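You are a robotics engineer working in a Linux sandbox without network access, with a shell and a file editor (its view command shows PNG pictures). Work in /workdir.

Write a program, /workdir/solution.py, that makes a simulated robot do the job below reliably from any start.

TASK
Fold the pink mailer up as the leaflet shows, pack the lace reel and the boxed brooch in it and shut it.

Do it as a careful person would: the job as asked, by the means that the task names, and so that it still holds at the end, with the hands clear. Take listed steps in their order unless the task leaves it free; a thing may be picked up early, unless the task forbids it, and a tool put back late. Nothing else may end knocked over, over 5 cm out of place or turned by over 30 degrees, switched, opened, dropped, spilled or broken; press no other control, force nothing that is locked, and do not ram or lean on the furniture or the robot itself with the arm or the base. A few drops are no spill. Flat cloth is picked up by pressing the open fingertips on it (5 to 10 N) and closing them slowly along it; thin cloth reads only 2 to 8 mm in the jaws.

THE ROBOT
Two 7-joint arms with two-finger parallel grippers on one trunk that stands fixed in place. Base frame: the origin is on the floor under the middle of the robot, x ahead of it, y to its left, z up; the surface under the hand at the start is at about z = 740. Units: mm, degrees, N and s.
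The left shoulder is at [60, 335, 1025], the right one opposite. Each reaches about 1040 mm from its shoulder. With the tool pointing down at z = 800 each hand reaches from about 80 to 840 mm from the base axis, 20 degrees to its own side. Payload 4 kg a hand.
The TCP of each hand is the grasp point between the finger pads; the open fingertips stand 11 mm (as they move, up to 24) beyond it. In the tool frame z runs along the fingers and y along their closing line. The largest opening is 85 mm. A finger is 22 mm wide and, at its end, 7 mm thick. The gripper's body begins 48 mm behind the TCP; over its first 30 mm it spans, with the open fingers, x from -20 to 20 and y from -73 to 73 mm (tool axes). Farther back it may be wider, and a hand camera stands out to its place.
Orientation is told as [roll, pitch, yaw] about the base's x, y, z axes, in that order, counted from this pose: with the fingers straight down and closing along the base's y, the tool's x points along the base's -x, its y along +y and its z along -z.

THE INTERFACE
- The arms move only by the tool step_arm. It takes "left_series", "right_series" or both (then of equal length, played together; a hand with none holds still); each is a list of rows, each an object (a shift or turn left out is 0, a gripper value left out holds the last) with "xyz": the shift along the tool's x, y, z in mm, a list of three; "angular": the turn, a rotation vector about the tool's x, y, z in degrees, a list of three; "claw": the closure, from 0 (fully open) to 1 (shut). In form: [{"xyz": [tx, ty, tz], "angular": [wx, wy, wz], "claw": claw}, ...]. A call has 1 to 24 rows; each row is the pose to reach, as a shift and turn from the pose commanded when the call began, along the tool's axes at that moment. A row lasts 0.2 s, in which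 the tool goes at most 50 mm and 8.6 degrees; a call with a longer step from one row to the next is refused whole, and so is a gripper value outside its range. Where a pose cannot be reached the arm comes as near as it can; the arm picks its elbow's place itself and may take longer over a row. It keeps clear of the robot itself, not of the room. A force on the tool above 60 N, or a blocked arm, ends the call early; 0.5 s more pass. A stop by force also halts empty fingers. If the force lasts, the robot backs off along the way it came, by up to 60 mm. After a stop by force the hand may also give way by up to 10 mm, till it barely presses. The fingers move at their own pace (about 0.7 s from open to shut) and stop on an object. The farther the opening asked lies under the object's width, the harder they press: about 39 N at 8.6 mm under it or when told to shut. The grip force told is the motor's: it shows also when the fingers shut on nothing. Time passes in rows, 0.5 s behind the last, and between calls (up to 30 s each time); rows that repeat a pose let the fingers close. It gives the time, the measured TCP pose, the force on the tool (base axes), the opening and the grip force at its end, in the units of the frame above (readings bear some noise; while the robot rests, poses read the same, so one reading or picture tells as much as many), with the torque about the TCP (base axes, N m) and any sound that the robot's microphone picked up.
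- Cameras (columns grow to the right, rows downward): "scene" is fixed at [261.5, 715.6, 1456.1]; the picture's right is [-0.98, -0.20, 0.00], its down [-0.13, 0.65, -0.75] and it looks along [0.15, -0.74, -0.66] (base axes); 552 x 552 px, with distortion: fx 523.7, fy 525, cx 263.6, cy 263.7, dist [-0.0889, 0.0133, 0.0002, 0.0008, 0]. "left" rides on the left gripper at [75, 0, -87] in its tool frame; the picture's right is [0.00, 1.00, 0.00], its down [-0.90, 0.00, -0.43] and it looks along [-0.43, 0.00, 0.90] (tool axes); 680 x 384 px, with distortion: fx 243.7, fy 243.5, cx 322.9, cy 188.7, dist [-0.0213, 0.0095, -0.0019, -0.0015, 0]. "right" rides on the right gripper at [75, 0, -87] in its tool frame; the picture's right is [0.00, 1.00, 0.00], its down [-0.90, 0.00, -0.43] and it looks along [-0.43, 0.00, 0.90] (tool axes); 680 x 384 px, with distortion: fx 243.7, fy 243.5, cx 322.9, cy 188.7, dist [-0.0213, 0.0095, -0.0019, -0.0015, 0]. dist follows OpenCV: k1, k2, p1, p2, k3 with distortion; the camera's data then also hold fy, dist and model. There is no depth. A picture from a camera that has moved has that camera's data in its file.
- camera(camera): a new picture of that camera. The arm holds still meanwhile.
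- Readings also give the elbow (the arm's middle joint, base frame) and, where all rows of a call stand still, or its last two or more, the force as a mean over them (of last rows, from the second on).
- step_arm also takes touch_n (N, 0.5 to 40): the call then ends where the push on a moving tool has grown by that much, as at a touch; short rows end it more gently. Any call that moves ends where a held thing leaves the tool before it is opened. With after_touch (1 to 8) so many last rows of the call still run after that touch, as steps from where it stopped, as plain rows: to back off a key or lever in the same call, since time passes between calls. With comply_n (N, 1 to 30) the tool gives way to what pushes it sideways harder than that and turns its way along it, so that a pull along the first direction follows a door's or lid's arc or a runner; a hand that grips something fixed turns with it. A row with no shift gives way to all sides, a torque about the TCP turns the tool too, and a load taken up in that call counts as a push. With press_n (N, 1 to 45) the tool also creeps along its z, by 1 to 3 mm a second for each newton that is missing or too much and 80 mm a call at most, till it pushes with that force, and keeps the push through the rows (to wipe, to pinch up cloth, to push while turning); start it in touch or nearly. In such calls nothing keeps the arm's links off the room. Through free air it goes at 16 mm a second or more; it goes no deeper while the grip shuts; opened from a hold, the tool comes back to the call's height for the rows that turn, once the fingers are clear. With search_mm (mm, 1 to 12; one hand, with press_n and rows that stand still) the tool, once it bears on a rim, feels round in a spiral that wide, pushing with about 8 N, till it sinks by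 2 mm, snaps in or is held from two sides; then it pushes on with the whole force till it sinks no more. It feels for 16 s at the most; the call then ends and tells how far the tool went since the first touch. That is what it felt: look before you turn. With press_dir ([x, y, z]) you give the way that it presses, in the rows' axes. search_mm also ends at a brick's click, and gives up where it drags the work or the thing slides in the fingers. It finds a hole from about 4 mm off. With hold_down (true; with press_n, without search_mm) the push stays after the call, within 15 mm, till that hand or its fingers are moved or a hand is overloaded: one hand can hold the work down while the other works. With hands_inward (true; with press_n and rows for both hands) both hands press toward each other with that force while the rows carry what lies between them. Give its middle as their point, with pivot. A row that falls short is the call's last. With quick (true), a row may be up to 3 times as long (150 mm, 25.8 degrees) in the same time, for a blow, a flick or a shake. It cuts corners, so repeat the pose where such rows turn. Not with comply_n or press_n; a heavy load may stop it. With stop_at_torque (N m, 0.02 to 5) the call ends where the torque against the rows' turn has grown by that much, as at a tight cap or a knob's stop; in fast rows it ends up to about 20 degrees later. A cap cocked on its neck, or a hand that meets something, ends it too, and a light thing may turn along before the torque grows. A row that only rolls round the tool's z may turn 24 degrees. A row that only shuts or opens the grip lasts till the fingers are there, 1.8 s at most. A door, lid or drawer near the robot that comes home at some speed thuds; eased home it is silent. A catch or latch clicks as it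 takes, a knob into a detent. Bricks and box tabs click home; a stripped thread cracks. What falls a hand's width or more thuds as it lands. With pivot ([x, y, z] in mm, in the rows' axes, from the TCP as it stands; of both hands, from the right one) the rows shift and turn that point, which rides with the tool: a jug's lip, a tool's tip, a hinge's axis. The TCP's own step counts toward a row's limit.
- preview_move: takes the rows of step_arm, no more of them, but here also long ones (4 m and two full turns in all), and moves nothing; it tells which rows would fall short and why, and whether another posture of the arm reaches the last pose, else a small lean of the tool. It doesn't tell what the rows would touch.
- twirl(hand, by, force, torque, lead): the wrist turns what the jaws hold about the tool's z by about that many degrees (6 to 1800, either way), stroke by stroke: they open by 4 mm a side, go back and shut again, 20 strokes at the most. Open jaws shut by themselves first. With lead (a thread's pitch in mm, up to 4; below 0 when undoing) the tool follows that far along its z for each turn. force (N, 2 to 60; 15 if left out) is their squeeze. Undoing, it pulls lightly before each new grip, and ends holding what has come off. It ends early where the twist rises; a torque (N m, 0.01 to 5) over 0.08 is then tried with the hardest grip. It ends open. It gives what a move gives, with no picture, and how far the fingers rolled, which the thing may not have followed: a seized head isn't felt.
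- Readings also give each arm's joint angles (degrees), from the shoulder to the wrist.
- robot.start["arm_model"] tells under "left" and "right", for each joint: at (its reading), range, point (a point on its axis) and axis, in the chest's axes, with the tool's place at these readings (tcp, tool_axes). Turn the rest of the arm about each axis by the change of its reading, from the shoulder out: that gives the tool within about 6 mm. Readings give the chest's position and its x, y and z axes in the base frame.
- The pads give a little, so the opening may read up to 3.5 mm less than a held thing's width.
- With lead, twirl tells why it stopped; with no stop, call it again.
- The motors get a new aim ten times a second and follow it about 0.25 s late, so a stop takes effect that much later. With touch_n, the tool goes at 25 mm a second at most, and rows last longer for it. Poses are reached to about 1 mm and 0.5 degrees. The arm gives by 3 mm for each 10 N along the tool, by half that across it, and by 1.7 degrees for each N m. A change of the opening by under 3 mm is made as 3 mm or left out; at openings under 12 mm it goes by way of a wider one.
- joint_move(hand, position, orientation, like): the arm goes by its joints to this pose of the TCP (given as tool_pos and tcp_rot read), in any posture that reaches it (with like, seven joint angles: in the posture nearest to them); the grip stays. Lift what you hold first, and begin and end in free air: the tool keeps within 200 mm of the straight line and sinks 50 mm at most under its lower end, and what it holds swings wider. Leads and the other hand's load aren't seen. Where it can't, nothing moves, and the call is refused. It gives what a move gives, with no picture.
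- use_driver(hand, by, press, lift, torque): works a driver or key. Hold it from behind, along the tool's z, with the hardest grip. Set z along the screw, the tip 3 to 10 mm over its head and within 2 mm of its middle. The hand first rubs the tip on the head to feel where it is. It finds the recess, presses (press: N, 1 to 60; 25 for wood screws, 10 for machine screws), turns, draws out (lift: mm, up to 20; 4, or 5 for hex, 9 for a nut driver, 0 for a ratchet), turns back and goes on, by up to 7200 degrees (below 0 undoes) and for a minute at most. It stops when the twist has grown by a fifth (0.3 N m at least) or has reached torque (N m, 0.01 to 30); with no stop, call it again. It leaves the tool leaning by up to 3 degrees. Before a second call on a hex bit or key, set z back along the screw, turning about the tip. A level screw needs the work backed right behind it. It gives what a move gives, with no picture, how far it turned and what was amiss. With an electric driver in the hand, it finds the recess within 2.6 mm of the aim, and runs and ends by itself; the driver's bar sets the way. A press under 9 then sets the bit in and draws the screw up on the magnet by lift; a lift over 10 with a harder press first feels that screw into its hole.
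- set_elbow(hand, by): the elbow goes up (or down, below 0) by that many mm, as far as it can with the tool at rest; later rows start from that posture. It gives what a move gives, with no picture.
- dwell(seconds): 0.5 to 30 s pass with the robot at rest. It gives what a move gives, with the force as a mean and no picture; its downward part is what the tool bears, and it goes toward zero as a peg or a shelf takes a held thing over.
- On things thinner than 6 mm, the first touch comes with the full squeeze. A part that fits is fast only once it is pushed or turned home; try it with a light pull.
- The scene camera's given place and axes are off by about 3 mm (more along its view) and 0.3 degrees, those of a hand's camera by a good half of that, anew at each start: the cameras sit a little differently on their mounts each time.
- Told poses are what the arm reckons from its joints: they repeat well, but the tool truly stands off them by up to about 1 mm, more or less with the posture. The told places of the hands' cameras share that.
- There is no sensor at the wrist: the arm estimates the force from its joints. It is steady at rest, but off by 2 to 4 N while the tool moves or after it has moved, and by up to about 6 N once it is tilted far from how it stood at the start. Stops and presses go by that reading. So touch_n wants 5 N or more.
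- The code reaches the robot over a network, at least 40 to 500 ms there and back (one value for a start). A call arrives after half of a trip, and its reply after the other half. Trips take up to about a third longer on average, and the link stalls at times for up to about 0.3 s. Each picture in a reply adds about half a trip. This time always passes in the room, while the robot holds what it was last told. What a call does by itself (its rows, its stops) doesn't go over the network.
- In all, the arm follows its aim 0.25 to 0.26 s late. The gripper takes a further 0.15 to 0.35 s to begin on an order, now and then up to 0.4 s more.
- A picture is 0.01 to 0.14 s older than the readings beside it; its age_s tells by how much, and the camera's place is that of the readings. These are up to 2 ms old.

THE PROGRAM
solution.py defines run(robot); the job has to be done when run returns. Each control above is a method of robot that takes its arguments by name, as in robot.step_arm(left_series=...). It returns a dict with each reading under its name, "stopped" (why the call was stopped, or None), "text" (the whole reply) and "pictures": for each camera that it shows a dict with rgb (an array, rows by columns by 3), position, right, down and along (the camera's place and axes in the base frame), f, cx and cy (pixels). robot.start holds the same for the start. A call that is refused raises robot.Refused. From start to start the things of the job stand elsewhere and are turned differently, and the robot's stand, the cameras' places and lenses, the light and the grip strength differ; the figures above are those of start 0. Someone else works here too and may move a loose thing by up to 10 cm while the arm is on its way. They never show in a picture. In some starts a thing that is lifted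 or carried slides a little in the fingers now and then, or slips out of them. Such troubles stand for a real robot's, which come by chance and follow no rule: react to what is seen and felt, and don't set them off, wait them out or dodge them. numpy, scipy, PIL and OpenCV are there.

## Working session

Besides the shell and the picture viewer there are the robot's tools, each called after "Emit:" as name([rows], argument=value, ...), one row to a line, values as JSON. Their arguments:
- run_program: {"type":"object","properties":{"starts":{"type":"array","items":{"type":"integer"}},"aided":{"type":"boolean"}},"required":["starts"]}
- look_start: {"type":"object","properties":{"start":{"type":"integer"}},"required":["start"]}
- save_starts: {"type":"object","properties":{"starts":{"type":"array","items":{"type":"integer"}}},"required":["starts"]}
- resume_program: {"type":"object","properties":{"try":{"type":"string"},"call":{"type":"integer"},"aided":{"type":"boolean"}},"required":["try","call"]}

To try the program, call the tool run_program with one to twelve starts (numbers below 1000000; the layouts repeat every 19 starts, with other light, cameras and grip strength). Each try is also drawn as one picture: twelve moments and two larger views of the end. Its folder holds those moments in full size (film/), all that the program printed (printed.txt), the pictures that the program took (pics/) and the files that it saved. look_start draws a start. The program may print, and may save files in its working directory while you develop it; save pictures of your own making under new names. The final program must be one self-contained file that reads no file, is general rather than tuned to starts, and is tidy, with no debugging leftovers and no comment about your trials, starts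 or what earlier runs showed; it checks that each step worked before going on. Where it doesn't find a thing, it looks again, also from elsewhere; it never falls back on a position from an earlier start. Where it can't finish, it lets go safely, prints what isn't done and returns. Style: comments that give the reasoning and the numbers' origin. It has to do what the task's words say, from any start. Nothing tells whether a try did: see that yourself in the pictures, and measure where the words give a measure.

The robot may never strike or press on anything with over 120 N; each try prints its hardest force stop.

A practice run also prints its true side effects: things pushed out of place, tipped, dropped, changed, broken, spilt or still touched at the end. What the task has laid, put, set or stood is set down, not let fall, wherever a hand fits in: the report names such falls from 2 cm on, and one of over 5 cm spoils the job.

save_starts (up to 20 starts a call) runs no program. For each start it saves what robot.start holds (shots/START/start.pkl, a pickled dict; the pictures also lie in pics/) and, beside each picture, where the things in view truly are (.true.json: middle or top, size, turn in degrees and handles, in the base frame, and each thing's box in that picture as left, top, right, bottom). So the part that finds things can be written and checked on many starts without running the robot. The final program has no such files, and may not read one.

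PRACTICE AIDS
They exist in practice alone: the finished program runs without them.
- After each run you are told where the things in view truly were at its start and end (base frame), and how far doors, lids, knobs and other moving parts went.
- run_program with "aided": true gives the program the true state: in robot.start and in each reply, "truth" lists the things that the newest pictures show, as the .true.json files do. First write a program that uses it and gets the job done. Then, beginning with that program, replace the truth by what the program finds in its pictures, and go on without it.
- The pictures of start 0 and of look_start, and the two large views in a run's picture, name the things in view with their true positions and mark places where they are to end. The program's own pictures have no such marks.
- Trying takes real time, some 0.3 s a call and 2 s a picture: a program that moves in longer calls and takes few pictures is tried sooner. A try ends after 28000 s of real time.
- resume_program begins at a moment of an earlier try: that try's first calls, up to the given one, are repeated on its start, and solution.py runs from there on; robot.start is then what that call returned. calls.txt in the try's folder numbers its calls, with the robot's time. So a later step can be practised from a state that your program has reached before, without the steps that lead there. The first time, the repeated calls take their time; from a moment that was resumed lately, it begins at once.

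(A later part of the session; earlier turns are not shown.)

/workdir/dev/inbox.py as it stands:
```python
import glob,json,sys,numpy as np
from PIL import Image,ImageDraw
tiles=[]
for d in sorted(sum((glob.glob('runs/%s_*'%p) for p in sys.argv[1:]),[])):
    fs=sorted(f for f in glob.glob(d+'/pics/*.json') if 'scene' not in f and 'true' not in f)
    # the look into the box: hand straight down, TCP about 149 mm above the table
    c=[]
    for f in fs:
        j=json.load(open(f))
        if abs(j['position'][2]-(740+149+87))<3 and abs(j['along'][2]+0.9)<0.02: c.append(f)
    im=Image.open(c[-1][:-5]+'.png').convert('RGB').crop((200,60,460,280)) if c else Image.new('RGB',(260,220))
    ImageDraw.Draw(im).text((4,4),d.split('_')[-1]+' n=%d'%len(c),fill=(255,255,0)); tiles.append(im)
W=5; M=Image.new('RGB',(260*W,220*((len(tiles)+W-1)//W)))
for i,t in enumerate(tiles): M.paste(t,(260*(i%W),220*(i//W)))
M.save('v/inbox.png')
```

Emit:
run_program(starts=[97,99,83,85,89,74,75,76,77,79])

```text
start 97: the program ran to its end; ended at 419 s after 207 calls; force stops 0; side effects: none; picture: runs/090_start97/film.png
truly, at the start (base frame, mm): pink mailer middle [392.0, 72.0, 741.0], turned -138.0 degrees; lace reel middle [313.0, 259.0, 749.0], turned 170.0 degrees; pink mailer inside top [395.0, 69.0, 743.0], turned -138.0 degrees; boxed brooch middle [352.0, -366.0, 749.0], turned -66.0 degrees; pink mailer left inner wall middle [528.0, 196.0, 741.0], turned to -0.0 degrees (shut 90.0, open 0.0); pink mailer left wall top middle [503.0, 174.0, 741.0], turned to -0.0 degrees (shut 90.0, open 0.0); pink mailer left outer wall middle [477.0, 150.0, 741.0], turned to -0.0 degrees (shut 90.0, open 0.0); pink mailer left front ear middle [413.0, 202.0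, 741.0], turned to -0.0 degrees (shut 90.0, open 0.0); pink mailer left back ear middle [523.0, 81.0, 741.0], turned to 0.0 degrees (shut 90.0, open 0.0); pink mailer tuck flap middle [556.0, -106.0, 741.0], turned to -0.0 degrees (shut 90.0, open 0.0); pink mailer right lid wing middle [433.0, -113.0, 741.0], turned to 0.0 degrees (shut 90.0, open 0.0); pink mailer front wall middle [337.0, 133.0, 741.0], turned to 0.0 degrees (shut 90.0, open 0.0); pink mailer lid middle [503.0, -49.0, 741.0], turned to -0.0 degrees (shut 90.0, open 0.0); pink mailer left lid wing middle [573.0, 15.0, 741.0], turned to 0.0 degrees (shut 90.0, open 0.0); pink mailer back wall middle [449.0, 11.0, 741.0], turned to -0.0 degrees (shut 90.0, open 0.0); pink mailer right back ear middle [372.0, -57.0, 741.0], turned to 0.0 degrees (shut 90.0, open 0.0)
truly, at the end (base frame, mm): pink mailer right wall top middle [428.0, -135.0, 804.0], turned to 94.1 degrees (shut 90.0, open 0.0); pink mailer left wall top middle [430.0, 25.0, 804.0], turned to 94.2 degrees (shut 90.0, open 0.0); pink mailer right outer wall middle [428.0, -138.0, 773.0], turned to 89.6 degrees (shut 90.0, open 0.0); pink mailer left outer wall middle [430.0, 29.0, 773.0], turned to 89.6 degrees (shut 90.0, open 0.0); pink mailer right lid wing middle [430.0, -125.0, 779.0], turned to 93.6 degrees (shut 90.0, open 0.0); pink mailer right inner wall middle [428.0, -131.0, 773.0], turned to 85.2 degrees (shut 90.0, open 0.0); pink mailer left lid wing middle [432.0, 16.0, 779.0], turned to 91.7 degrees (shut 90.0, open 0.0); pink mailer lid middle [430.0, -55.0, 802.0], turned to 91.5 degrees (shut 90.0, open 0.0); pink mailer front wall middle [377.0, -54.0, 773.0], turned to 89.2 degrees (shut 90.0, open 0.0); pink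 mailer tuck flap middle [380.0, -54.0, 772.0], turned to 88.1 degrees (shut 90.0, open 0.0); pink mailer back wall middle [480.0, -56.0, 773.0], turned to 91.2 degrees (shut 90.0, open 0.0); mailer leaflet middle [737.0, -5.0, 873.0], turned -94.0 degrees
truly, parts that move: pink mailer left inner wall turns from 90 (shut) to 0 (open) degrees: -0 at the start, -0 to 111.2 on the way, 85.2 at the end; pink mailer left wall top turns from 90 (shut) to 0 (open) degrees: -0 at the start, -0.1 to 98.6 on the way, 94.2 at the end; pink mailer left outer wall turns from 90 (shut) to 0 (open) degrees: -0 at the start, -0 to 90 on the way, 89.6 at the end; pink mailer left front ear turns from 90 (shut) to 0 (open) degrees: -0 at the start, -40 to 163.1 on the way, 89.4 at the end; pink mailer left back ear turns from 90 (shut) to 0 (open) degrees: 0 at the start, -0.2 to 158.6 on the way, 89.5 at the end; pink mailer tuck flap turns from 90 (shut) to 0 (open) degrees: -0 at the start, -0 to 115 on the way, 88.1 at the end; pink mailer right lid wing turns from 90 (shut) to 0 (open) degrees: 0 at the start, -0.3 to 169.1 on the way, 93.6 at the end; pink mailer front wall turns from 90 (shut) to 0 (open) degrees: 0 at the start, 0 to 143.2 on the way, 89.2 at the end
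The mailer is folded, packed and shut.

start 99: the program ran to its end; ended at 424 s after 183 calls; force stops 0; side effects: none; picture: runs/090_start99/film.png
truly, at the start (base frame, mm): pink mailer middle [507.0, -117.0, 741.0], turned -54.0 degrees; lace reel middle [497.0, 168.0, 749.0], turned -171.0 degrees; pink mailer inside top [511.0, -114.0, 743.0], turned -54.0 degrees; boxed brooch middle [546.0, -477.0, 749.0], turned 76.0 degrees; pink mailer left inner wall middle [399.0, 32.0, 741.0], turned to -0.0 degrees (shut 90.0, open 0.0); pink mailer left wall top middle [419.0, 5.0, 741.0], turned to -0.0 degrees (shut 90.0, open 0.0); pink mailer left outer wall middle [440.0, -23.0, 741.0], turned to -0.0 degrees (shut 90.0, open 0.0); pink mailer left front ear middle [381.0, -81.0, 741.0], turned to -0.0 degrees (shut 90.0, open 0.0); pink mailer left back ear middle [513.0, 14.0, 741.0], turned to 0.0 degrees (shut 90.0, open 0.0); pink mailer front wall middle [440.0, -165.0, 741.0], turned to 0.0 degrees (shut 90.0, open 0.0); pink mailer left lid wing middle [584.0, 57.0, 741.0], turned to 0.0 degrees (shut 90.0, open 0.0); pink mailer back wall middle [575.0, -68.0, 741.0], turned to -0.0 degrees (shut 90.0, open 0.0); pink mailer right inner wall middle [615.0, -265.0, 741.0], turned to -0.0 degrees (shut 90.0, open 0.0); pink mailer right front ear middle [502.0, -247.0, 741.0], turned to -0.0 degrees (shut 90.0, open 0.0); pink mailer right wall top middle [595.0, -238.0, 741.0], turned to -0.0 degrees (shut 90.0, open 0.0); pink mailer lid middle [640.0, -20.0, 741.0], turned to -0.0 degrees (shut 90.0, open 0.0)
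truly, at the end (base frame, mm): pink mailer right wall top middle [504.0, -233.0, 804.0], turned to 93.0 degrees (shut 90.0, open 0.0); pink mailer left wall top middle [503.0, -72.0, 804.0], turned to 94.3 degrees (shut 90.0, open 0.0); pink mailer right outer wall middle [504.0, -236.0, 773.0], turned to 89.6 degrees (shut 90.0, open 0.0); pink mailer left outer wall middle [503.0, -69.0, 773.0], turned to 89.6 degrees (shut 90.0, open 0.0); pink mailer right lid wing middle [505.0, -223.0, 779.0], turned to 93.5 degrees (shut 90.0, open 0.0); pink mailer right inner wall middle [504.0, -229.0, 773.0], turned to 86.3 degrees (shut 90.0, open 0.0); pink mailer left lid wing middle [505.0, -83.0, 779.0], turned to 95.2 degrees (shut 90.0, open 0.0); pink mailer lid middle [504.0, -152.0, 802.0], turned to 91.5 degrees (shut 90.0, open 0.0); pink mailer front wall middle [452.0, -153.0, 773.0], turned to 89.2 degrees (shut 90.0, open 0.0); pink mailer tuck flap middle [455.0, -153.0, 772.0], turned to 88.1 degrees (shut 90.0, open 0.0); pink mailer back wall middle [554.0, -152.0, 773.0], turned to 91.1 degrees (shut 90.0, open 0.0)
truly, parts that move: pink mailer left inner wall turns from 90 (shut) to 0 (open) degrees: -0 at the start, -0 to 110.5 on the way, 85 at the end; pink mailer left wall top turns from 90 (shut) to 0 (open) degrees: -0 at the start, -0.1 to 99.3 on the way, 94.3 at the end; pink mailer left outer wall turns from 90 (shut) to 0 (open) degrees: -0 at the start, -0 to 90.3 on the way, 89.6 at the end; pink mailer left front ear turns from 90 (shut) to 0 (open) degrees: -0 at the start, -36.1 to 160.2 on the way, 89.4 at the end; pink mailer left back ear turns from 90 (shut) to 0 (open) degrees: 0 at the start, -0.3 to 162.8 on the way, 89.5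 at the end; pink mailer front wall turns from 90 (shut) to 0 (open) degrees: 0 at the start, 0 to 141.5 on the way, 89.2 at the end; pink mailer left lid wing turns from 90 (shut) to 0 (open) degrees: 0 at the start, 0 to 166.9 on the way, 95.2 at the end; pink mailer back wall turns from 90 (shut) to 0 (open) degrees: -0 at the start, -0 to 91.2 on the way, 91.1 at the end
The mailer is folded, packed and shut.

start 83: the program ran to its end; ended at 400 s after 198 calls; force stops 0; side effects: none; picture: runs/090_start83/film.png
truly, at the start (base frame, mm): pink mailer middle [546.0, -148.0, 741.0], turned 36.0 degrees; lace reel middle [450.0, 214.0, 749.0], turned 71.0 degrees; pink mailer inside top [544.0, -145.0, 743.0], turned 36.0 degrees; boxed brooch middle [515.0, -442.0, 749.0], turned 168.0 degrees; pink mailer tuck flap middle [402.0, 47.0, 741.0], turned to -0.0 degrees (shut 90.0, open 0.0); pink mailer right lid wing middle [525.0, 41.0, 741.0], turned to 0.0 degrees (shut 90.0, open 0.0); pink mailer lid middle [448.0, -16.0, 741.0], turned to -0.0 degrees (shut 90.0, open 0.0); pink mailer left front ear middle [512.0, -274.0, 741.0], turned to -0.0 degrees (shut 90.0, open 0.0); pink mailer right back ear middle [580.0, -22.0, 741.0], turned to 0.0 degrees (shut 90.0, open 0.0); pink mailer back wall middle [497.0, -81.0, 741.0], turned to -0.0 degrees (shut 90.0, open 0.0); pink mailer left inner wall middle [398.0, -257.0, 741.0], turned to -0.0 degrees (shut 90.0, open 0.0); pink mailer left lid wing middle [372.0, -72.0, 741.0], turned to 0.0 degrees (shut 90.0, open 0.0); pink mailer left wall top middle [425.0, -237.0, 741.0], turned to -0.0 degrees (shut 90.0, open 0.0); pink mailer left outer wall middle [453.0,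 -216.0, 741.0], turned to -0.0 degrees (shut 90.0, open 0.0); pink mailer left back ear middle [415.0, -143.0, 741.0], turned to 0.0 degrees (shut 90.0, open 0.0); pink mailer front wall middle [595.0, -215.0, 741.0], turned to 0.0 degrees (shut 90.0, open 0.0)
truly, at the end (base frame, mm): pink mailer middle [454.0, -115.0, 741.0], turned -90.0 degrees; pink mailer right wall top middle [453.0, -195.0, 804.0], turned to 94.3 degrees (shut 90.0, open 0.0); pink mailer left wall top middle [454.0, -35.0, 804.0], turned to 93.6 degrees (shut 90.0, open 0.0); pink mailer right outer wall middle [453.0, -199.0, 773.0], turned to 89.6 degrees (shut 90.0, open 0.0); pink mailer left outer wall middle [454.0, -32.0, 773.0], turned to 89.6 degrees (shut 90.0, open 0.0); pink mailer right lid wing middle [455.0, -186.0, 779.0], turned to 92.8 degrees (shut 90.0, open 0.0); pink mailer right inner wall middle [453.0, -191.0, 773.0], turned to 85.0 degrees (shut 90.0, open 0.0); pink mailer left lid wing middle [456.0, -45.0, 779.0], turned to 95.7 degrees (shut 90.0, open 0.0); pink mailer left inner wall middle [454.0, -39.0, 773.0], turned to 85.7 degrees (shut 90.0, open 0.0); pink mailer lid middle [454.0, -115.0, 802.0], turned to 91.5 degrees (shut 90.0, open 0.0); pink mailer front wall middle [402.0, -115.0, 773.0], turned to 89.2 degrees (shut 90.0, open 0.0); pink mailer tuck flap middle [405.0, -115.0, 772.0], turned to 88.1 degrees (shut 90.0, open 0.0); pink mailer back wall middle [505.0, -115.0, 773.0], turned to 91.1 degrees (shut 90.0, open 0.0)
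truly, parts that move: pink mailer tuck flap turns from 90 (shut) to 0 (open) degrees: -0 at the start, -0 to 115.3 on the way, 88.1 at the end; pink mailer right lid wing turns from 90 (shut) to 0 (open) degrees: 0 at the start, -0.6 to 167 on the way, 92.8 at the end; pink mailer lid turns from 90 (shut) to 0 (open) degrees: -0 at the start, -0.8 to 91.5 on the way, 91.5 at the end; pink mailer left front ear turns from 90 (shut) to 0 (open) degrees: -0 at the start, -38.5 to 160.4 on the way, 89.4 at the end; pink mailer right back ear turns from 90 (shut) to 0 (open) degrees: 0 at the start, 0 to 165.7 on the way, 89.5 at the end; pink mailer back wall turns from 90 (shut) to 0 (open) degrees: -0 at the start, -0 to 91.2 on the way, 91.1 at the end; pink mailer left inner wall turns from 90 (shut) to 0 (open) degrees: -0 at the start, -0 to 110.4 on the way, 85.7 at the end; pink mailer left lid wing turns from 90 (shut) to 0 (open) degrees: 0 at the start, 0 to 169.4 on the way, 95.7 at the end
The mailer is folded, packed and shut.

start 85: the program ran to its end; ended at 370 s after 184 calls; force stops 0; side effects: none; picture: runs/090_start85/film.png
truly, at the start (base frame, mm): pink mailer middle [370.0, -172.0, 741.0], turned -86.0 degrees; lace reel middle [332.0, 230.0, 749.0], turned -20.0 degrees; pink mailer inside top [374.0, -171.0, 743.0], turned -86.0 degrees; boxed brooch middle [375.0, -456.0, 749.0], turned -81.0 degrees; pink mailer left inner wall middle [357.0, 12.0, 741.0], turned to -0.0 degrees (shut 90.0, open 0.0); pink mailer left wall top middle [360.0, -22.0, 741.0], turned to -0.0 degrees (shut 90.0, open 0.0); pink mailer left outer wall middle [362.0, -57.0, 741.0], turned to -0.0 degrees (shut 90.0, open 0.0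); pink mailer left back ear middle [444.0, -63.0, 741.0], turned to 0.0 degrees (shut 90.0, open 0.0); pink mailer left front ear middle [282.0, -75.0, 741.0], turned to -0.0 degrees (shut 90.0, open 0.0); pink mailer left lid wing middle [527.0, -65.0, 741.0], turned to 0.0 degrees (shut 90.0, open 0.0); pink mailer back wall middle [453.0, -166.0, 741.0], turned to -0.0 degrees (shut 90.0, open 0.0); pink mailer front wall middle [288.0, -177.0, 741.0], turned to 0.0 degrees (shut 90.0, open 0.0); pink mailer right inner wall middle [383.0, -355.0, 741.0], turned to -0.0 degrees (shut 90.0, open 0.0); pink mailer lid middle [534.0, -160.0, 741.0], turned to -0.0 degrees (shut 90.0, open 0.0); pink mailer right wall top middle [381.0, -321.0, 741.0], turned to -0.0 degrees (shut 90.0, open 0.0); pink mailer right outer wall middle [378.0, -286.0, 741.0], turned to -0.0 degrees (shut 90.0, open 0.0)
truly, at the end (base frame, mm): pink mailer right wall top middle [432.0, -174.0, 804.0], turned to 94.3 degrees (shut 90.0, open 0.0); pink mailer left wall top middle [432.0, -14.0, 804.0], turned to 93.8 degrees (shut 90.0, open 0.0); pink mailer right outer wall middle [432.0, -178.0, 773.0], turned to 89.6 degrees (shut 90.0, open 0.0); pink mailer left outer wall middle [432.0, -11.0, 773.0], turned to 89.6 degrees (shut 90.0, open 0.0); pink mailer right lid wing middle [434.0, -165.0, 779.0], turned to 93.6 degrees (shut 90.0, open 0.0); pink mailer left lid wing middle [434.0, -23.0, 779.0], turned to 91.0 degrees (shut 90.0, open 0.0); pink mailer right inner wall middle [432.0, -171.0, 773.0], turned to 85.1 degrees (shut 90.0, open 0.0); pink mailer lid middle [433.0, -94.0, 802.0], turned to 91.5 degrees (shut 90.0, open 0.0); pink mailer front wall middle [380.0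, -94.0, 773.0], turned to 89.2 degrees (shut 90.0, open 0.0); pink mailer tuck flap middle [383.0, -94.0, 772.0], turned to 88.1 degrees (shut 90.0, open 0.0); pink mailer back wall middle [483.0, -94.0, 773.0], turned to 91.2 degrees (shut 90.0, open 0.0)
truly, parts that move: pink mailer left inner wall turns from 90 (shut) to 0 (open) degrees: -0 at the start, -0 to 110.6 on the way, 85.5 at the end; pink mailer left wall top turns from 90 (shut) to 0 (open) degrees: -0 at the start, -0.1 to 99.3 on the way, 93.8 at the end; pink mailer left outer wall turns from 90 (shut) to 0 (open) degrees: -0 at the start, -0 to 90.3 on the way, 89.6 at the end; pink mailer left back ear turns from 90 (shut) to 0 (open) degrees: 0 at the start, -0.8 to 160.5 on the way, 89.5 at the end; pink mailer left front ear turns from 90 (shut) to 0 (open) degrees: -0 at the start, -39.8 to 165.5 on the way, 89.4 at the end; pink mailer left lid wing turns from 90 (shut) to 0 (open) degrees: 0 at the start, 0 to 164.1 on the way, 91 at the end; pink mailer back wall turns from 90 (shut) to 0 (open) degrees: -0 at the start, -0 to 91.2 on the way, 91.2 at the end; pink mailer front wall turns from 90 (shut) to 0 (open) degrees: 0 at the start, 0 to 143.5 on the way, 89.2 at the end
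The mailer is folded, packed and shut.

start 89: the program ran to its end; ended at 362 s after 183 calls; force stops 0; side effects: none; picture: runs/090_start89/film.png
truly, at the start (base frame, mm): pink mailer middle [443.0, 12.0, 741.0], turned -125.0 degrees; lace reel middle [470.0, 228.0, 749.0], turned -154.0 degrees; pink mailer inside top [446.0, 10.0, 743.0], turned -125.0 degrees; boxed brooch middle [508.0, -358.0, 749.0], turned 35.0 degrees; pink mailer left wall top middle [529.0, 135.0, 741.0], turned to -0.0 degrees (shut 90.0, open 0.0); pink mailer left inner wall middle [549.0, 162.0, 741.0], turned to -0.0 degrees (shut 90.0, open 0.0); pink mailer left outer wall middle [509.0, 106.0, 741.0], turned to -0.0 degrees (shut 90.0, open 0.0); pink mailer left front ear middle [436.0, 143.0, 741.0], turned to -0.0 degrees (shut 90.0, open 0.0); pink mailer right lid wing middle [522.0, -160.0, 741.0], turned to 0.0 degrees (shut 90.0, open 0.0); pink mailer left back ear middle [569.0, 49.0, 741.0], turned to 0.0 degrees (shut 90.0, open 0.0); pink mailer right back ear middle [450.0, -118.0, 741.0], turned to 0.0 degrees (shut 90.0, open 0.0); pink mailer lid middle [577.0, -83.0, 741.0], turned to -0.0 degrees (shut 90.0, open 0.0); pink mailer front wall middle [375.0, 60.0, 741.0], turned to 0.0 degrees (shut 90.0, open 0.0); pink mailer tuck flap middle [640.0, -128.0, 741.0], turned to -0.0 degrees (shut 90.0, open 0.0); pink mailer back wall middle [511.0, -36.0, 741.0], turned to -0.0 degrees (shut 90.0, open 0.0); pink mailer right wall top middle [356.0, -110.0, 741.0], turned to -0.0 degrees (shut 90.0, open 0.0)
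truly, at the end (base frame, mm): pink mailer right wall top middle [453.0, -148.0, 804.0], turned to 94.3 degrees (shut 90.0, open 0.0); pink mailer left wall top middle [457.0, 12.0, 804.0], turned to 93.8 degrees (shut 90.0, open 0.0); pink mailer right outer wall middle [453.0, -152.0, 773.0], turned to 89.6 degrees (shut 90.0, open 0.0); pink mailer left outer wall middle [457.0, 15.0, 773.0], turned to 89.6 degrees (shut 90.0, open 0.0); pink mailer right lid wing middle [455.0, -138.0, 779.0], turned to 94.1 degrees (shut 90.0, open 0.0); pink mailer right inner wall middle [453.0, -144.0, 773.0], turned to 85.1 degrees (shut 90.0, open 0.0); pink mailer left lid wing middle [458.0, 3.0, 779.0], turned to 91.4 degrees (shut 90.0, open 0.0); pink mailer lid middle [455.0, -68.0, 802.0], turned to 91.5 degrees (shut 90.0, open 0.0); pink mailer front wall middle [403.0, -67.0, 773.0], turned to 89.2 degrees (shut 90.0, open 0.0); pink mailer back wall middle [506.0, -69.0, 773.0], turned to 91.2 degrees (shut 90.0, open 0.0)
truly, parts that move: pink mailer left wall top turns from 90 (shut) to 0 (open) degrees: -0 at the start, -0 to 98.8 on the way, 93.8 at the end; pink mailer left inner wall turns from 90 (shut) to 0 (open) degrees: -0 at the start, -0 to 109.5 on the way, 85.5 at the end; pink mailer left outer wall turns from 90 (shut) to 0 (open) degrees: -0 at the start, -0 to 90.4 on the way, 89.6 at the end; pink mailer left front ear turns from 90 (shut) to 0 (open) degrees: -0 at the start, -39.4 to 164.4 on the way, 89.4 at the end; pink mailer right lid wing turns from 90 (shut) to 0 (open) degrees: 0 at the start, 0 to 169.2 on the way, 94.1 at the end; pink mailer left back ear turns from 90 (shut) to 0 (open) degrees: 0 at the start, -0.4 to 161.6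 on the way, 89.5 at the end; pink mailer right back ear turns from 90 (shut) to 0 (open) degrees: 0 at the start, 0 to 163.3 on the way, 89.5 at the end; pink mailer lid turns from 90 (shut) to 0 (open) degrees: -0 at the start, -0.2 to 91.5 on the way, 91.5 at the end
The mailer is folded, packed and shut.

start 74: the program ran to its end; ended at 394 s after 184 calls; force stops 0; side effects: none; picture: runs/090_start74/film.png
truly, at the start (base frame, mm): pink mailer middle [367.0, -171.0, 741.0], turned -107.0 degrees; lace reel middle [390.0, 207.0, 749.0], turned 157.0 degrees; pink mailer inside top [370.0, -172.0, 743.0], turned -107.0 degrees; boxed brooch middle [427.0, -451.0, 749.0], turned 83.0 degrees; pink mailer left inner wall middle [420.0, 5.0, 741.0], turned to -0.0 degrees (shut 90.0, open 0.0); pink mailer left wall top middle [410.0, -27.0, 741.0], turned to -0.0 degrees (shut 90.0, open 0.0); pink mailer left outer wall middle [400.0, -60.0, 741.0], turned to -0.0 degrees (shut 90.0, open 0.0); pink mailer left front ear middle [318.0, -49.0, 741.0], turned to -0.0 degrees (shut 90.0, open 0.0); cream t-shirt middle [643.0, -741.0, 772.0], its own corners (two of the hem, then the upper outer ends) [[564.0, -745.0, 741.0], [636.0, -737.0, 741.0], [692.0, -839.0, 741.0], [588.0, -664.0, 741.0]], the middle of its top edge [727.0, -763.0, 745.0], 21% lying open; pink mailer left back ear middle [474.0, -96.0, 741.0], turned to 0.0 degrees (shut 90.0, open 0.0); pink mailer front wall middle [287.0, -147.0, 741.0], turned to 0.0 degrees (shut 90.0, open 0.0); pink mailer right lid wing middle [496.0, -309.0, 741.0], turned to 0.0 degrees (shut 90.0, open 0.0); pink mailer back wall middle [446.0, -195.0, 741.0], turned to -0.0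 degrees (shut 90.0, open 0.0); pink mailer left lid wing middle [551.0, -127.0, 741.0], turned to 0.0 degrees (shut 90.0, open 0.0); pink mailer right back ear middle [415.0, -292.0, 741.0], turned to 0.0 degrees (shut 90.0, open 0.0); pink mailer right inner wall middle [313.0, -346.0, 741.0], turned to -0.0 degrees (shut 90.0, open 0.0)
truly, at the end (base frame, mm): pink mailer left wall top middle [435.0, -41.0, 805.0], turned to 88.6 degrees (shut 90.0, open 0.0); pink mailer right wall top middle [432.0, -201.0, 804.0], turned to 94.3 degrees (shut 90.0, open 0.0); pink mailer left outer wall middle [435.0, -38.0, 773.0], turned to 89.6 degrees (shut 90.0, open 0.0); pink mailer right outer wall middle [432.0, -205.0, 773.0], turned to 89.6 degrees (shut 90.0, open 0.0); pink mailer left lid wing middle [436.0, -50.0, 779.0], turned to 92.8 degrees (shut 90.0, open 0.0); pink mailer right lid wing middle [433.0, -192.0, 779.0], turned to 93.7 degrees (shut 90.0, open 0.0); pink mailer right inner wall middle [432.0, -198.0, 773.0], turned to 85.0 degrees (shut 90.0, open 0.0); pink mailer lid middle [434.0, -121.0, 802.0], turned to 91.5 degrees (shut 90.0, open 0.0); pink mailer front wall middle [381.0, -120.0, 773.0], turned to 89.3 degrees (shut 90.0, open 0.0); pink mailer back wall middle [484.0, -122.0, 773.0], turned to 91.1 degrees (shut 90.0, open 0.0); mailer leaflet middle [762.0, -151.0, 873.0], turned -84.0 degrees
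truly, parts that move: pink mailer left inner wall turns from 90 (shut) to 0 (open) degrees: -0 at the start, -0 to 111.4 on the way, 90.7 at the end; pink mailer left wall top turns from 90 (shut) to 0 (open) degrees: -0 at the start, -0.2 to 99.2 on the way, 88.6 at the end; pink mailer left outer wall turns from 90 (shut) to 0 (open) degrees: -0 at the start, -0 to 90.3 on the way, 89.6 at the end; pink mailer left front ear turns from 90 (shut) to 0 (open) degrees: -0 at the start, -38.7 to 171 on the way, 89.4 at the end; pink mailer left back ear turns from 90 (shut) to 0 (open) degrees: 0 at the start, -0.1 to 159.5 on the way, 89.5 at the end; pink mailer front wall turns from 90 (shut) to 0 (open) degrees: 0 at the start, 0 to 142.3 on the way, 89.3 at the end; pink mailer right lid wing turns from 90 (shut) to 0 (open) degrees: 0 at the start, -0.4 to 167.2 on the way, 93.7 at the end; pink mailer back wall turns from 90 (shut) to 0 (open) degrees: -0 at the start, -0 to 91.2 on the way, 91.1 at the end
The mailer is folded, packed and shut.

start 75: the program ran to its end; ended at 387 s after 185 calls; force stops 0; side effects: none; picture: runs/090_start75/film.png
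truly, at the start (base frame, mm): pink mailer middle [453.0, 60.0, 741.0], turned -85.0 degrees; lace reel middle [420.0, 344.0, 749.0], turned -163.0 degrees; pink mailer inside top [457.0, 60.0, 743.0], turned -85.0 degrees; boxed brooch middle [457.0, -352.0, 749.0], turned -139.0 degrees; pink mailer left inner wall middle [438.0, 243.0, 741.0], turned to -0.0 degrees (shut 90.0, open 0.0); pink mailer left wall top middle [440.0, 209.0, 741.0], turned to -0.0 degrees (shut 90.0, open 0.0); pink mailer left outer wall middle [443.0, 175.0, 741.0], turned to -0.0 degrees (shut 90.0, open 0.0); pink mailer left back ear middle [526.0, 169.0, 741.0], turned to 0.0 degrees (shut 90.0, open 0.0); pink mailer right inner wall middle [468.0, -123.0, 741.0], turned to -0.0 degrees (shut 90.0, open 0.0); pink mailer left front ear middle [363.0, 155.0, 741.0], turned to -0.0 degrees (shut 90.0, open 0.0); pink mailer left lid wing middle [609.0, 168.0, 741.0], turned to 0.0 degrees (shut 90.0, open 0.0); pink mailer right wall top middle [466.0, -89.0, 741.0], turned to -0.0 degrees (shut 90.0, open 0.0); pink mailer right outer wall middle [463.0, -55.0, 741.0], turned to -0.0 degrees (shut 90.0, open 0.0); pink mailer back wall middle [536.0, 67.0, 741.0], turned to -0.0 degrees (shut 90.0, open 0.0); pink mailer right back ear middle [543.0, -35.0, 741.0], turned to 0.0 degrees (shut 90.0, open 0.0); pink mailer right front ear middle [380.0, -49.0, 741.0], turned to -0.0 degrees (shut 90.0, open 0.0)
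truly, at the end (base frame, mm): pink mailer right wall top middle [431.0, -81.0, 804.0], turned to 94.2 degrees (shut 90.0, open 0.0); pink mailer left wall top middle [432.0, 79.0, 805.0], turned to 89.7 degrees (shut 90.0, open 0.0); pink mailer right outer wall middle [431.0, -85.0, 773.0], turned to 89.6 degrees (shut 90.0, open 0.0); pink mailer left outer wall middle [432.0, 82.0, 773.0], turned to 89.6 degrees (shut 90.0, open 0.0); pink mailer left lid wing middle [434.0, 70.0, 779.0], turned to 90.8 degrees (shut 90.0, open 0.0); pink mailer right lid wing middle [432.0, -71.0, 779.0], turned to 94.5 degrees (shut 90.0, open 0.0); pink mailer right inner wall middle [431.0, -78.0, 773.0], turned to 85.1 degrees (shut 90.0, open 0.0); pink mailer left inner wall middle [432.0, 75.0, 774.0], turned to 89.6 degrees (shut 90.0, open 0.0); pink mailer lid middle [432.0, -1.0, 802.0], turned to 91.5 degrees (shut 90.0, open 0.0); pink mailer front wall middle [379.0, -1.0, 773.0], turned to 89.2 degrees (shut 90.0, open 0.0); pink mailer tuck flap middle [382.0, -1.0, 772.0], turned to 88.1 degrees (shut 90.0, open 0.0); pink mailer back wall middle [482.0, -2.0, 773.0], turned to 91.2 degrees (shut 90.0, open 0.0)
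truly, parts that move: pink mailer left inner wall turns from 90 (shut) to 0 (open) degrees: -0 at the start, -0 to 108.9 on the way, 89.6 at the end; pink mailer left wall top turns from 90 (shut) to 0 (open) degrees: -0 at the start, -0 to 99.4 on the way, 89.7 at the end; pink mailer left outer wall turns from 90 (shut) to 0 (open) degrees: -0 at the start, -0 to 90.4 on the way, 89.6 at the end; pink mailer left back ear turns from 90 (shut) to 0 (open) degrees: 0 at the start, -1.3 to 158.7 on the way, 89.5 at the end; pink mailer right inner wall turns from 90 (shut) to 0 (open) degrees: -0 at the start, -0 to 111.2 on the way, 85.1 at the end; pink mailer left front ear turns from 90 (shut) to 0 (open) degrees: -0 at the start, -40.3 to 167.5 on the way, 89.4 at the end; pink mailer left lid wing turns from 90 (shut) to 0 (open) degrees: 0 at the start, 0 to 162.7 on the way, 90.8 at the end; pink mailer right wall top turns from 90 (shut) to 0 (open) degrees: -0 at the start, -0 to 99.3 on the way, 94.2 at the end
The mailer is folded, packed and shut.

start 76: the program ran to its end; ended at 391 s after 192 calls; force stops 0; side effects: none; picture: runs/090_start76/film.png
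truly, at the start (base frame, mm): pink mailer middle [376.0, -24.0, 741.0], turned -91.0 degrees; lace reel middle [366.0, 316.0, 749.0], turned -76.0 degrees; pink mailer inside top [380.0, -24.0, 743.0], turned -91.0 degrees; boxed brooch middle [426.0, -339.0, 749.0], turned 124.0 degrees; pink mailer left inner wall middle [379.0, 159.0, 741.0], turned to -0.0 degrees (shut 90.0, open 0.0); pink mailer left back ear middle [459.0, 77.0, 741.0], turned to 0.0 degrees (shut 90.0, open 0.0); pink mailer left wall top middle [378.0, 125.0, 741.0], turned to -0.0 degrees (shut 90.0, open 0.0); pink mailer left lid wing middle [542.0, 68.0, 741.0], turned to 0.0 degrees (shut 90.0, open 0.0); pink mailer right lid wing middle [538.0, -122.0, 741.0], turned to 0.0 degrees (shut 90.0, open 0.0); pink mailer right back ear middle [455.0, -128.0, 741.0], turned to 0.0 degrees (shut 90.0, open 0.0); pink mailer left outer wall middle [378.0, 91.0, 741.0], turned to -0.0 degrees (shut 90.0, open 0.0); pink mailer right inner wall middle [372.0, -208.0, 741.0], turned to -0.0 degrees (shut 90.0, open 0.0); pink mailer right wall top middle [373.0, -174.0, 741.0], turned to -0.0 degrees (shut 90.0, open 0.0); pink mailer right outer wall middle [374.0, -139.0, 741.0], turned to -0.0 degrees (shut 90.0, open 0.0); pink mailer lid middle [540.0, -27.0, 741.0], turned to -0.0 degrees (shut 90.0, open 0.0); pink mailer back wall middle [459.0, -26.0, 741.0], turned to -0.0 degrees (shut 90.0, open 0.0)
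truly, at the end (base frame, mm): pink mailer middle [430.0, -7.0, 741.0], turned -91.0 degrees; pink mailer right wall top middle [429.0, -87.0, 804.0], turned to 94.2 degrees (shut 90.0, open 0.0); pink mailer left wall top middle [431.0, 74.0, 804.0], turned to 93.4 degrees (shut 90.0, open 0.0); pink mailer right outer wall middle [429.0, -90.0, 773.0], turned to 89.6 degrees (shut 90.0, open 0.0); pink mailer left outer wall middle [431.0, 77.0, 773.0], turned to 89.6 degrees (shut 90.0, open 0.0); pink mailer left lid wing middle [432.0, 65.0, 779.0], turned to 91.2 degrees (shut 90.0, open 0.0); pink mailer right lid wing middle [430.0, -76.0, 779.0], turned to 96.1 degrees (shut 90.0, open 0.0); pink mailer right inner wall middle [429.0, -83.0, 773.0], turned to 85.1 degrees (shut 90.0, open 0.0); pink mailer lid middle [430.0, -7.0, 802.0], turned to 91.5 degrees (shut 90.0, open 0.0); pink mailer front wall middle [378.0, -6.0, 773.0], turned to 89.2 degrees (shut 90.0, open 0.0); pink mailer back wall middle [481.0, -7.0, 773.0], turned to 91.1 degrees (shut 90.0, open 0.0)
truly, parts that move: pink mailer left inner wall turns from 90 (shut) to 0 (open) degrees: -0 at the start, -0 to 109.8 on the way, 86 at the end; pink mailer left back ear turns from 90 (shut) to 0 (open) degrees: 0 at the start, -0.7 to 160.4 on the way, 89.5 at the end; pink mailer left wall top turns from 90 (shut) to 0 (open) degrees: -0 at the start, -0.1 to 99.1 on the way, 93.4 at the end; pink mailer left lid wing turns from 90 (shut) to 0 (open) degrees: 0 at the start, 0 to 163.4 on the way, 91.2 at the end; pink mailer right lid wing turns from 90 (shut) to 0 (open) degrees: 0 at the start, -0.1 to 169.6 on the way, 96.1 at the end; pink mailer right back ear turns from 90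 (shut) to 0 (open) degrees: 0 at the start, 0 to 165.5 on the way, 89.5 at the end; pink mailer left outer wall turns from 90 (shut) to 0 (open) degrees: -0 at the start, -0 to 90.4 on the way, 89.6 at the end; pink mailer right inner wall turns from 90 (shut) to 0 (open) degrees: -0 at the start, -0 to 110 on the way, 85.1 at the end
The mailer is folded, packed and shut.

start 77: the program ran to its end; ended at 395 s after 186 calls; force stops 0; side effects: none; picture: runs/090_start77/film.png
truly, at the start (base frame, mm): pink mailer middle [472.0, 30.0, 741.0], turned -93.0 degrees; lace reel middle [445.0, 295.0, 749.0], turned -7.0 degrees; pink mailer inside top [476.0, 30.0, 743.0], turned -93.0 degrees; boxed brooch middle [456.0, -354.0, 749.0], turned 83.0 degrees; pink mailer left inner wall middle [481.0, 214.0, 741.0], turned to -0.0 degrees (shut 90.0, open 0.0); pink mailer left wall top middle [480.0, 180.0, 741.0], turned to -0.0 degrees (shut 90.0, open 0.0); pink mailer left outer wall middle [478.0, 145.0, 741.0], turned to -0.0 degrees (shut 90.0, open 0.0); pink mailer left back ear middle [559.0, 128.0, 741.0], turned to 0.0 degrees (shut 90.0, open 0.0); pink mailer right wall top middle [464.0, -119.0, 741.0], turned to -0.0 degrees (shut 90.0, open 0.0); pink mailer right inner wall middle [462.0, -153.0, 741.0], turned to -0.0 degrees (shut 90.0, open 0.0); pink mailer right outer wall middle [466.0, -85.0, 741.0], turned to -0.0 degrees (shut 90.0, open 0.0); pink mailer left front ear middle [396.0, 137.0, 741.0], turned to -0.0 degrees (shut 90.0, open 0.0); pink mailer right front ear middle [385.0, -68.0, 741.0], turned to -0.0 degrees (shut 90.0, open 0.0); pink mailer right back ear middle [548.0, -76.0, 741.0],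 turned to 0.0 degrees (shut 90.0, open 0.0); pink mailer left lid wing middle [641.0, 116.0, 741.0], turned to 0.0 degrees (shut 90.0, open 0.0); pink mailer back wall middle [555.0, 26.0, 741.0], turned to -0.0 degrees (shut 90.0, open 0.0)
truly, at the end (base frame, mm): pink mailer right wall top middle [435.0, -107.0, 804.0], turned to 94.3 degrees (shut 90.0, open 0.0); pink mailer left wall top middle [436.0, 53.0, 804.0], turned to 94.1 degrees (shut 90.0, open 0.0); pink mailer right outer wall middle [435.0, -110.0, 773.0], turned to 89.6 degrees (shut 90.0, open 0.0); pink mailer left outer wall middle [436.0, 57.0, 773.0], turned to 89.6 degrees (shut 90.0, open 0.0); pink mailer right lid wing middle [436.0, -97.0, 779.0], turned to 93.9 degrees (shut 90.0, open 0.0); pink mailer left lid wing middle [437.0, 44.0, 779.0], turned to 92.1 degrees (shut 90.0, open 0.0); pink mailer right inner wall middle [435.0, -103.0, 773.0], turned to 85.1 degrees (shut 90.0, open 0.0); pink mailer left inner wall middle [436.0, 50.0, 773.0], turned to 85.2 degrees (shut 90.0, open 0.0); pink mailer lid middle [435.0, -27.0, 802.0], turned to 91.4 degrees (shut 90.0, open 0.0); pink mailer front wall middle [383.0, -26.0, 773.0], turned to 89.2 degrees (shut 90.0, open 0.0); pink mailer tuck flap middle [386.0, -27.0, 772.0], turned to 88.1 degrees (shut 90.0, open 0.0); pink mailer back wall middle [486.0, -27.0, 773.0], turned to 91.2 degrees (shut 90.0, open 0.0)
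truly, parts that move: pink mailer left inner wall turns from 90 (shut) to 0 (open) degrees: -0 at the start, -0 to 108.8 on the way, 85.2 at the end; pink mailer left wall top turns from 90 (shut) to 0 (open) degrees: -0 at the start, -0 to 98.9 on the way, 94.1 at the end; pink mailer left outer wall turns from 90 (shut) to 0 (open) degrees: -0 at the start, -0 to 90.1 on the way, 89.6 at the end; pink mailer left back ear turns from 90 (shut) to 0 (open) degrees: 0 at the start, -0.1 to 158.7 on the way, 89.5 at the end; pink mailer right wall top turns from 90 (shut) to 0 (open) degrees: -0 at the start, -0 to 99.2 on the way, 94.3 at the end; pink mailer right inner wall turns from 90 (shut) to 0 (open) degrees: -0 at the start, -0 to 110 on the way, 85.1 at the end; pink mailer right outer wall turns from 90 (shut) to 0 (open) degrees: -0 at the start, -0 to 90.4 on the way, 89.6 at the end; pink mailer left front ear turns from 90 (shut) to 0 (open) degrees: -0 at the start, -39.4 to 170 on the way, 89.5 at the end
The mailer is folded, packed and shut.

start 79: the program ran to its end; ended at 378 s after 186 calls; force stops 0; side effects: none; picture: runs/090_start79/film.png
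truly, at the start (base frame, mm): pink mailer middle [433.0, 31.0, 741.0], turned -94.0 degrees; lace reel middle [435.0, 324.0, 749.0], turned 53.0 degrees; pink mailer inside top [437.0, 30.0, 743.0], turned -94.0 degrees; boxed brooch middle [514.0, -252.0, 749.0], turned -164.0 degrees; pink mailer left inner wall middle [446.0, 214.0, 741.0], turned to -0.0 degrees (shut 90.0, open 0.0); pink mailer left wall top middle [444.0, 180.0, 741.0], turned to -0.0 degrees (shut 90.0, open 0.0); pink mailer left outer wall middle [441.0, 145.0, 741.0], turned to -0.0 degrees (shut 90.0, open 0.0); pink mailer left back ear middle [522.0, 127.0, 741.0], turned to 0.0 degrees (shut 90.0, open 0.0); pink mailer right back ear middle [507.0, -78.0, 741.0], turned to 0.0 degrees (shut 90.0, open 0.0); pink mailer left lid wing middle [604.0, 113.0, 741.0], turned to 0.0 degrees (shut 90.0, open 0.0); pink mailer left front ear middle [359.0, 139.0, 741.0], turned to -0.0 degrees (shut 90.0, open 0.0); pink mailer right lid wing middle [590.0, -76.0, 741.0], turned to 0.0 degrees (shut 90.0, open 0.0); pink mailer right inner wall middle [419.0, -153.0, 741.0], turned to -0.0 degrees (shut 90.0, open 0.0); pink mailer right wall top middle [422.0, -119.0, 741.0], turned to -0.0 degrees (shut 90.0, open 0.0); pink mailer right outer wall middle [424.0, -84.0, 741.0], turned to -0.0 degrees (shut 90.0, open 0.0); pink mailer back wall middle [516.0, 25.0, 741.0], turned to -0.0 degrees (shut 90.0, open 0.0)
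truly, at the end (base frame, mm): pink mailer middle [452.0, 36.0, 741.0], turned -89.0 degrees; pink mailer right wall top middle [454.0, -45.0, 804.0], turned to 94.3 degrees (shut 90.0, open 0.0); pink mailer left wall top middle [451.0, 116.0, 804.0], turned to 93.4 degrees (shut 90.0, open 0.0); pink mailer right outer wall middle [454.0, -48.0, 773.0], turned to 89.6 degrees (shut 90.0, open 0.0); pink mailer left outer wall middle [451.0, 119.0, 773.0], turned to 89.6 degrees (shut 90.0, open 0.0); pink mailer right lid wing middle [455.0, -35.0, 779.0], turned to 92.9 degrees (shut 90.0, open 0.0); pink mailer right inner wall middle [454.0, -41.0, 773.0], turned to 85.1 degrees (shut 90.0, open 0.0); pink mailer left lid wing middle [453.0, 107.0, 779.0], turned to 91.0 degrees (shut 90.0, open 0.0); pink mailer left inner wall middle [451.0, 112.0, 773.0], turned to 85.9 degrees (shut 90.0, open 0.0); pink mailer lid middle [453.0, 36.0, 802.0], turned to 91.4 degrees (shut 90.0, open 0.0); pink mailer front wall middle [400.0, 35.0, 773.0], turned to 89.2 degrees (shut 90.0, open 0.0); pink mailer tuck flap middle [403.0, 35.0, 772.0], turned to 88.1 degrees (shut 90.0, open 0.0); pink mailer back wall middle [503.0, 36.0, 773.0], turned to 91.2 degrees (shut 90.0, open 0.0)
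truly, parts that move: pink mailer left inner wall turns from 90 (shut) to 0 (open) degrees: -0 at the start, -0 to 109.7 on the way, 85.9 at the end; pink mailer left wall top turns from 90 (shut) to 0 (open) degrees: -0 at the start, -0 to 99.4 on the way, 93.4 at the end; pink mailer left outer wall turns from 90 (shut) to 0 (open) degrees: -0 at the start, -0 to 90.4 on the way, 89.6 at the end; pink mailer left back ear turns from 90 (shut) to 0 (open) degrees: 0 at the start, 0 to 159.2 on the way, 89.5 at the end; pink mailer right back ear turns from 90 (shut) to 0 (open) degrees: 0 at the start, 0 to 160.9 on the way, 89.5 at the end; pink mailer left lid wing turns from 90 (shut) to 0 (open) degrees: 0 at the start, 0 to 164.7 on the way, 91 at the end; pink mailer left front ear turns from 90 (shut) to 0 (open) degrees: -0 at the start, -39.4 to 160.2 on the way, 89.4 at the end; pink mailer right lid wing turns from 90 (shut) to 0 (open) degrees: 0 at the start, 0 to 167.4 on the way, 92.9 at the end
The mailer is folded, packed and shut.
```

```bash
cd /workdir && python dev/inbox.py 090; for d in runs/090_*; do echo "$d: $(cat $d/printed.txt | tr '\n' '|' | cut -c1-300)"; done; ls runs/090_start97
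```

```text
runs/090_start74: The mailer is folded, packed and shut.|
runs/090_start75: The mailer is folded, packed and shut.|
runs/090_start76: The mailer is folded, packed and shut.|
runs/090_start77: The mailer is folded, packed and shut.|
runs/090_start79: The mailer is folded, packed and shut.|
runs/090_start83: The mailer is folded, packed and shut.|
runs/090_start85: The mailer is folded, packed and shut.|
runs/090_start89: The mailer is folded, packed and shut.|
runs/090_start97: The mailer is folded, packed and shut.|
runs/090_start99: The mailer is folded, packed and shut.|
calls.txt
film
film.png
pics
printed.txt
solution.py
```

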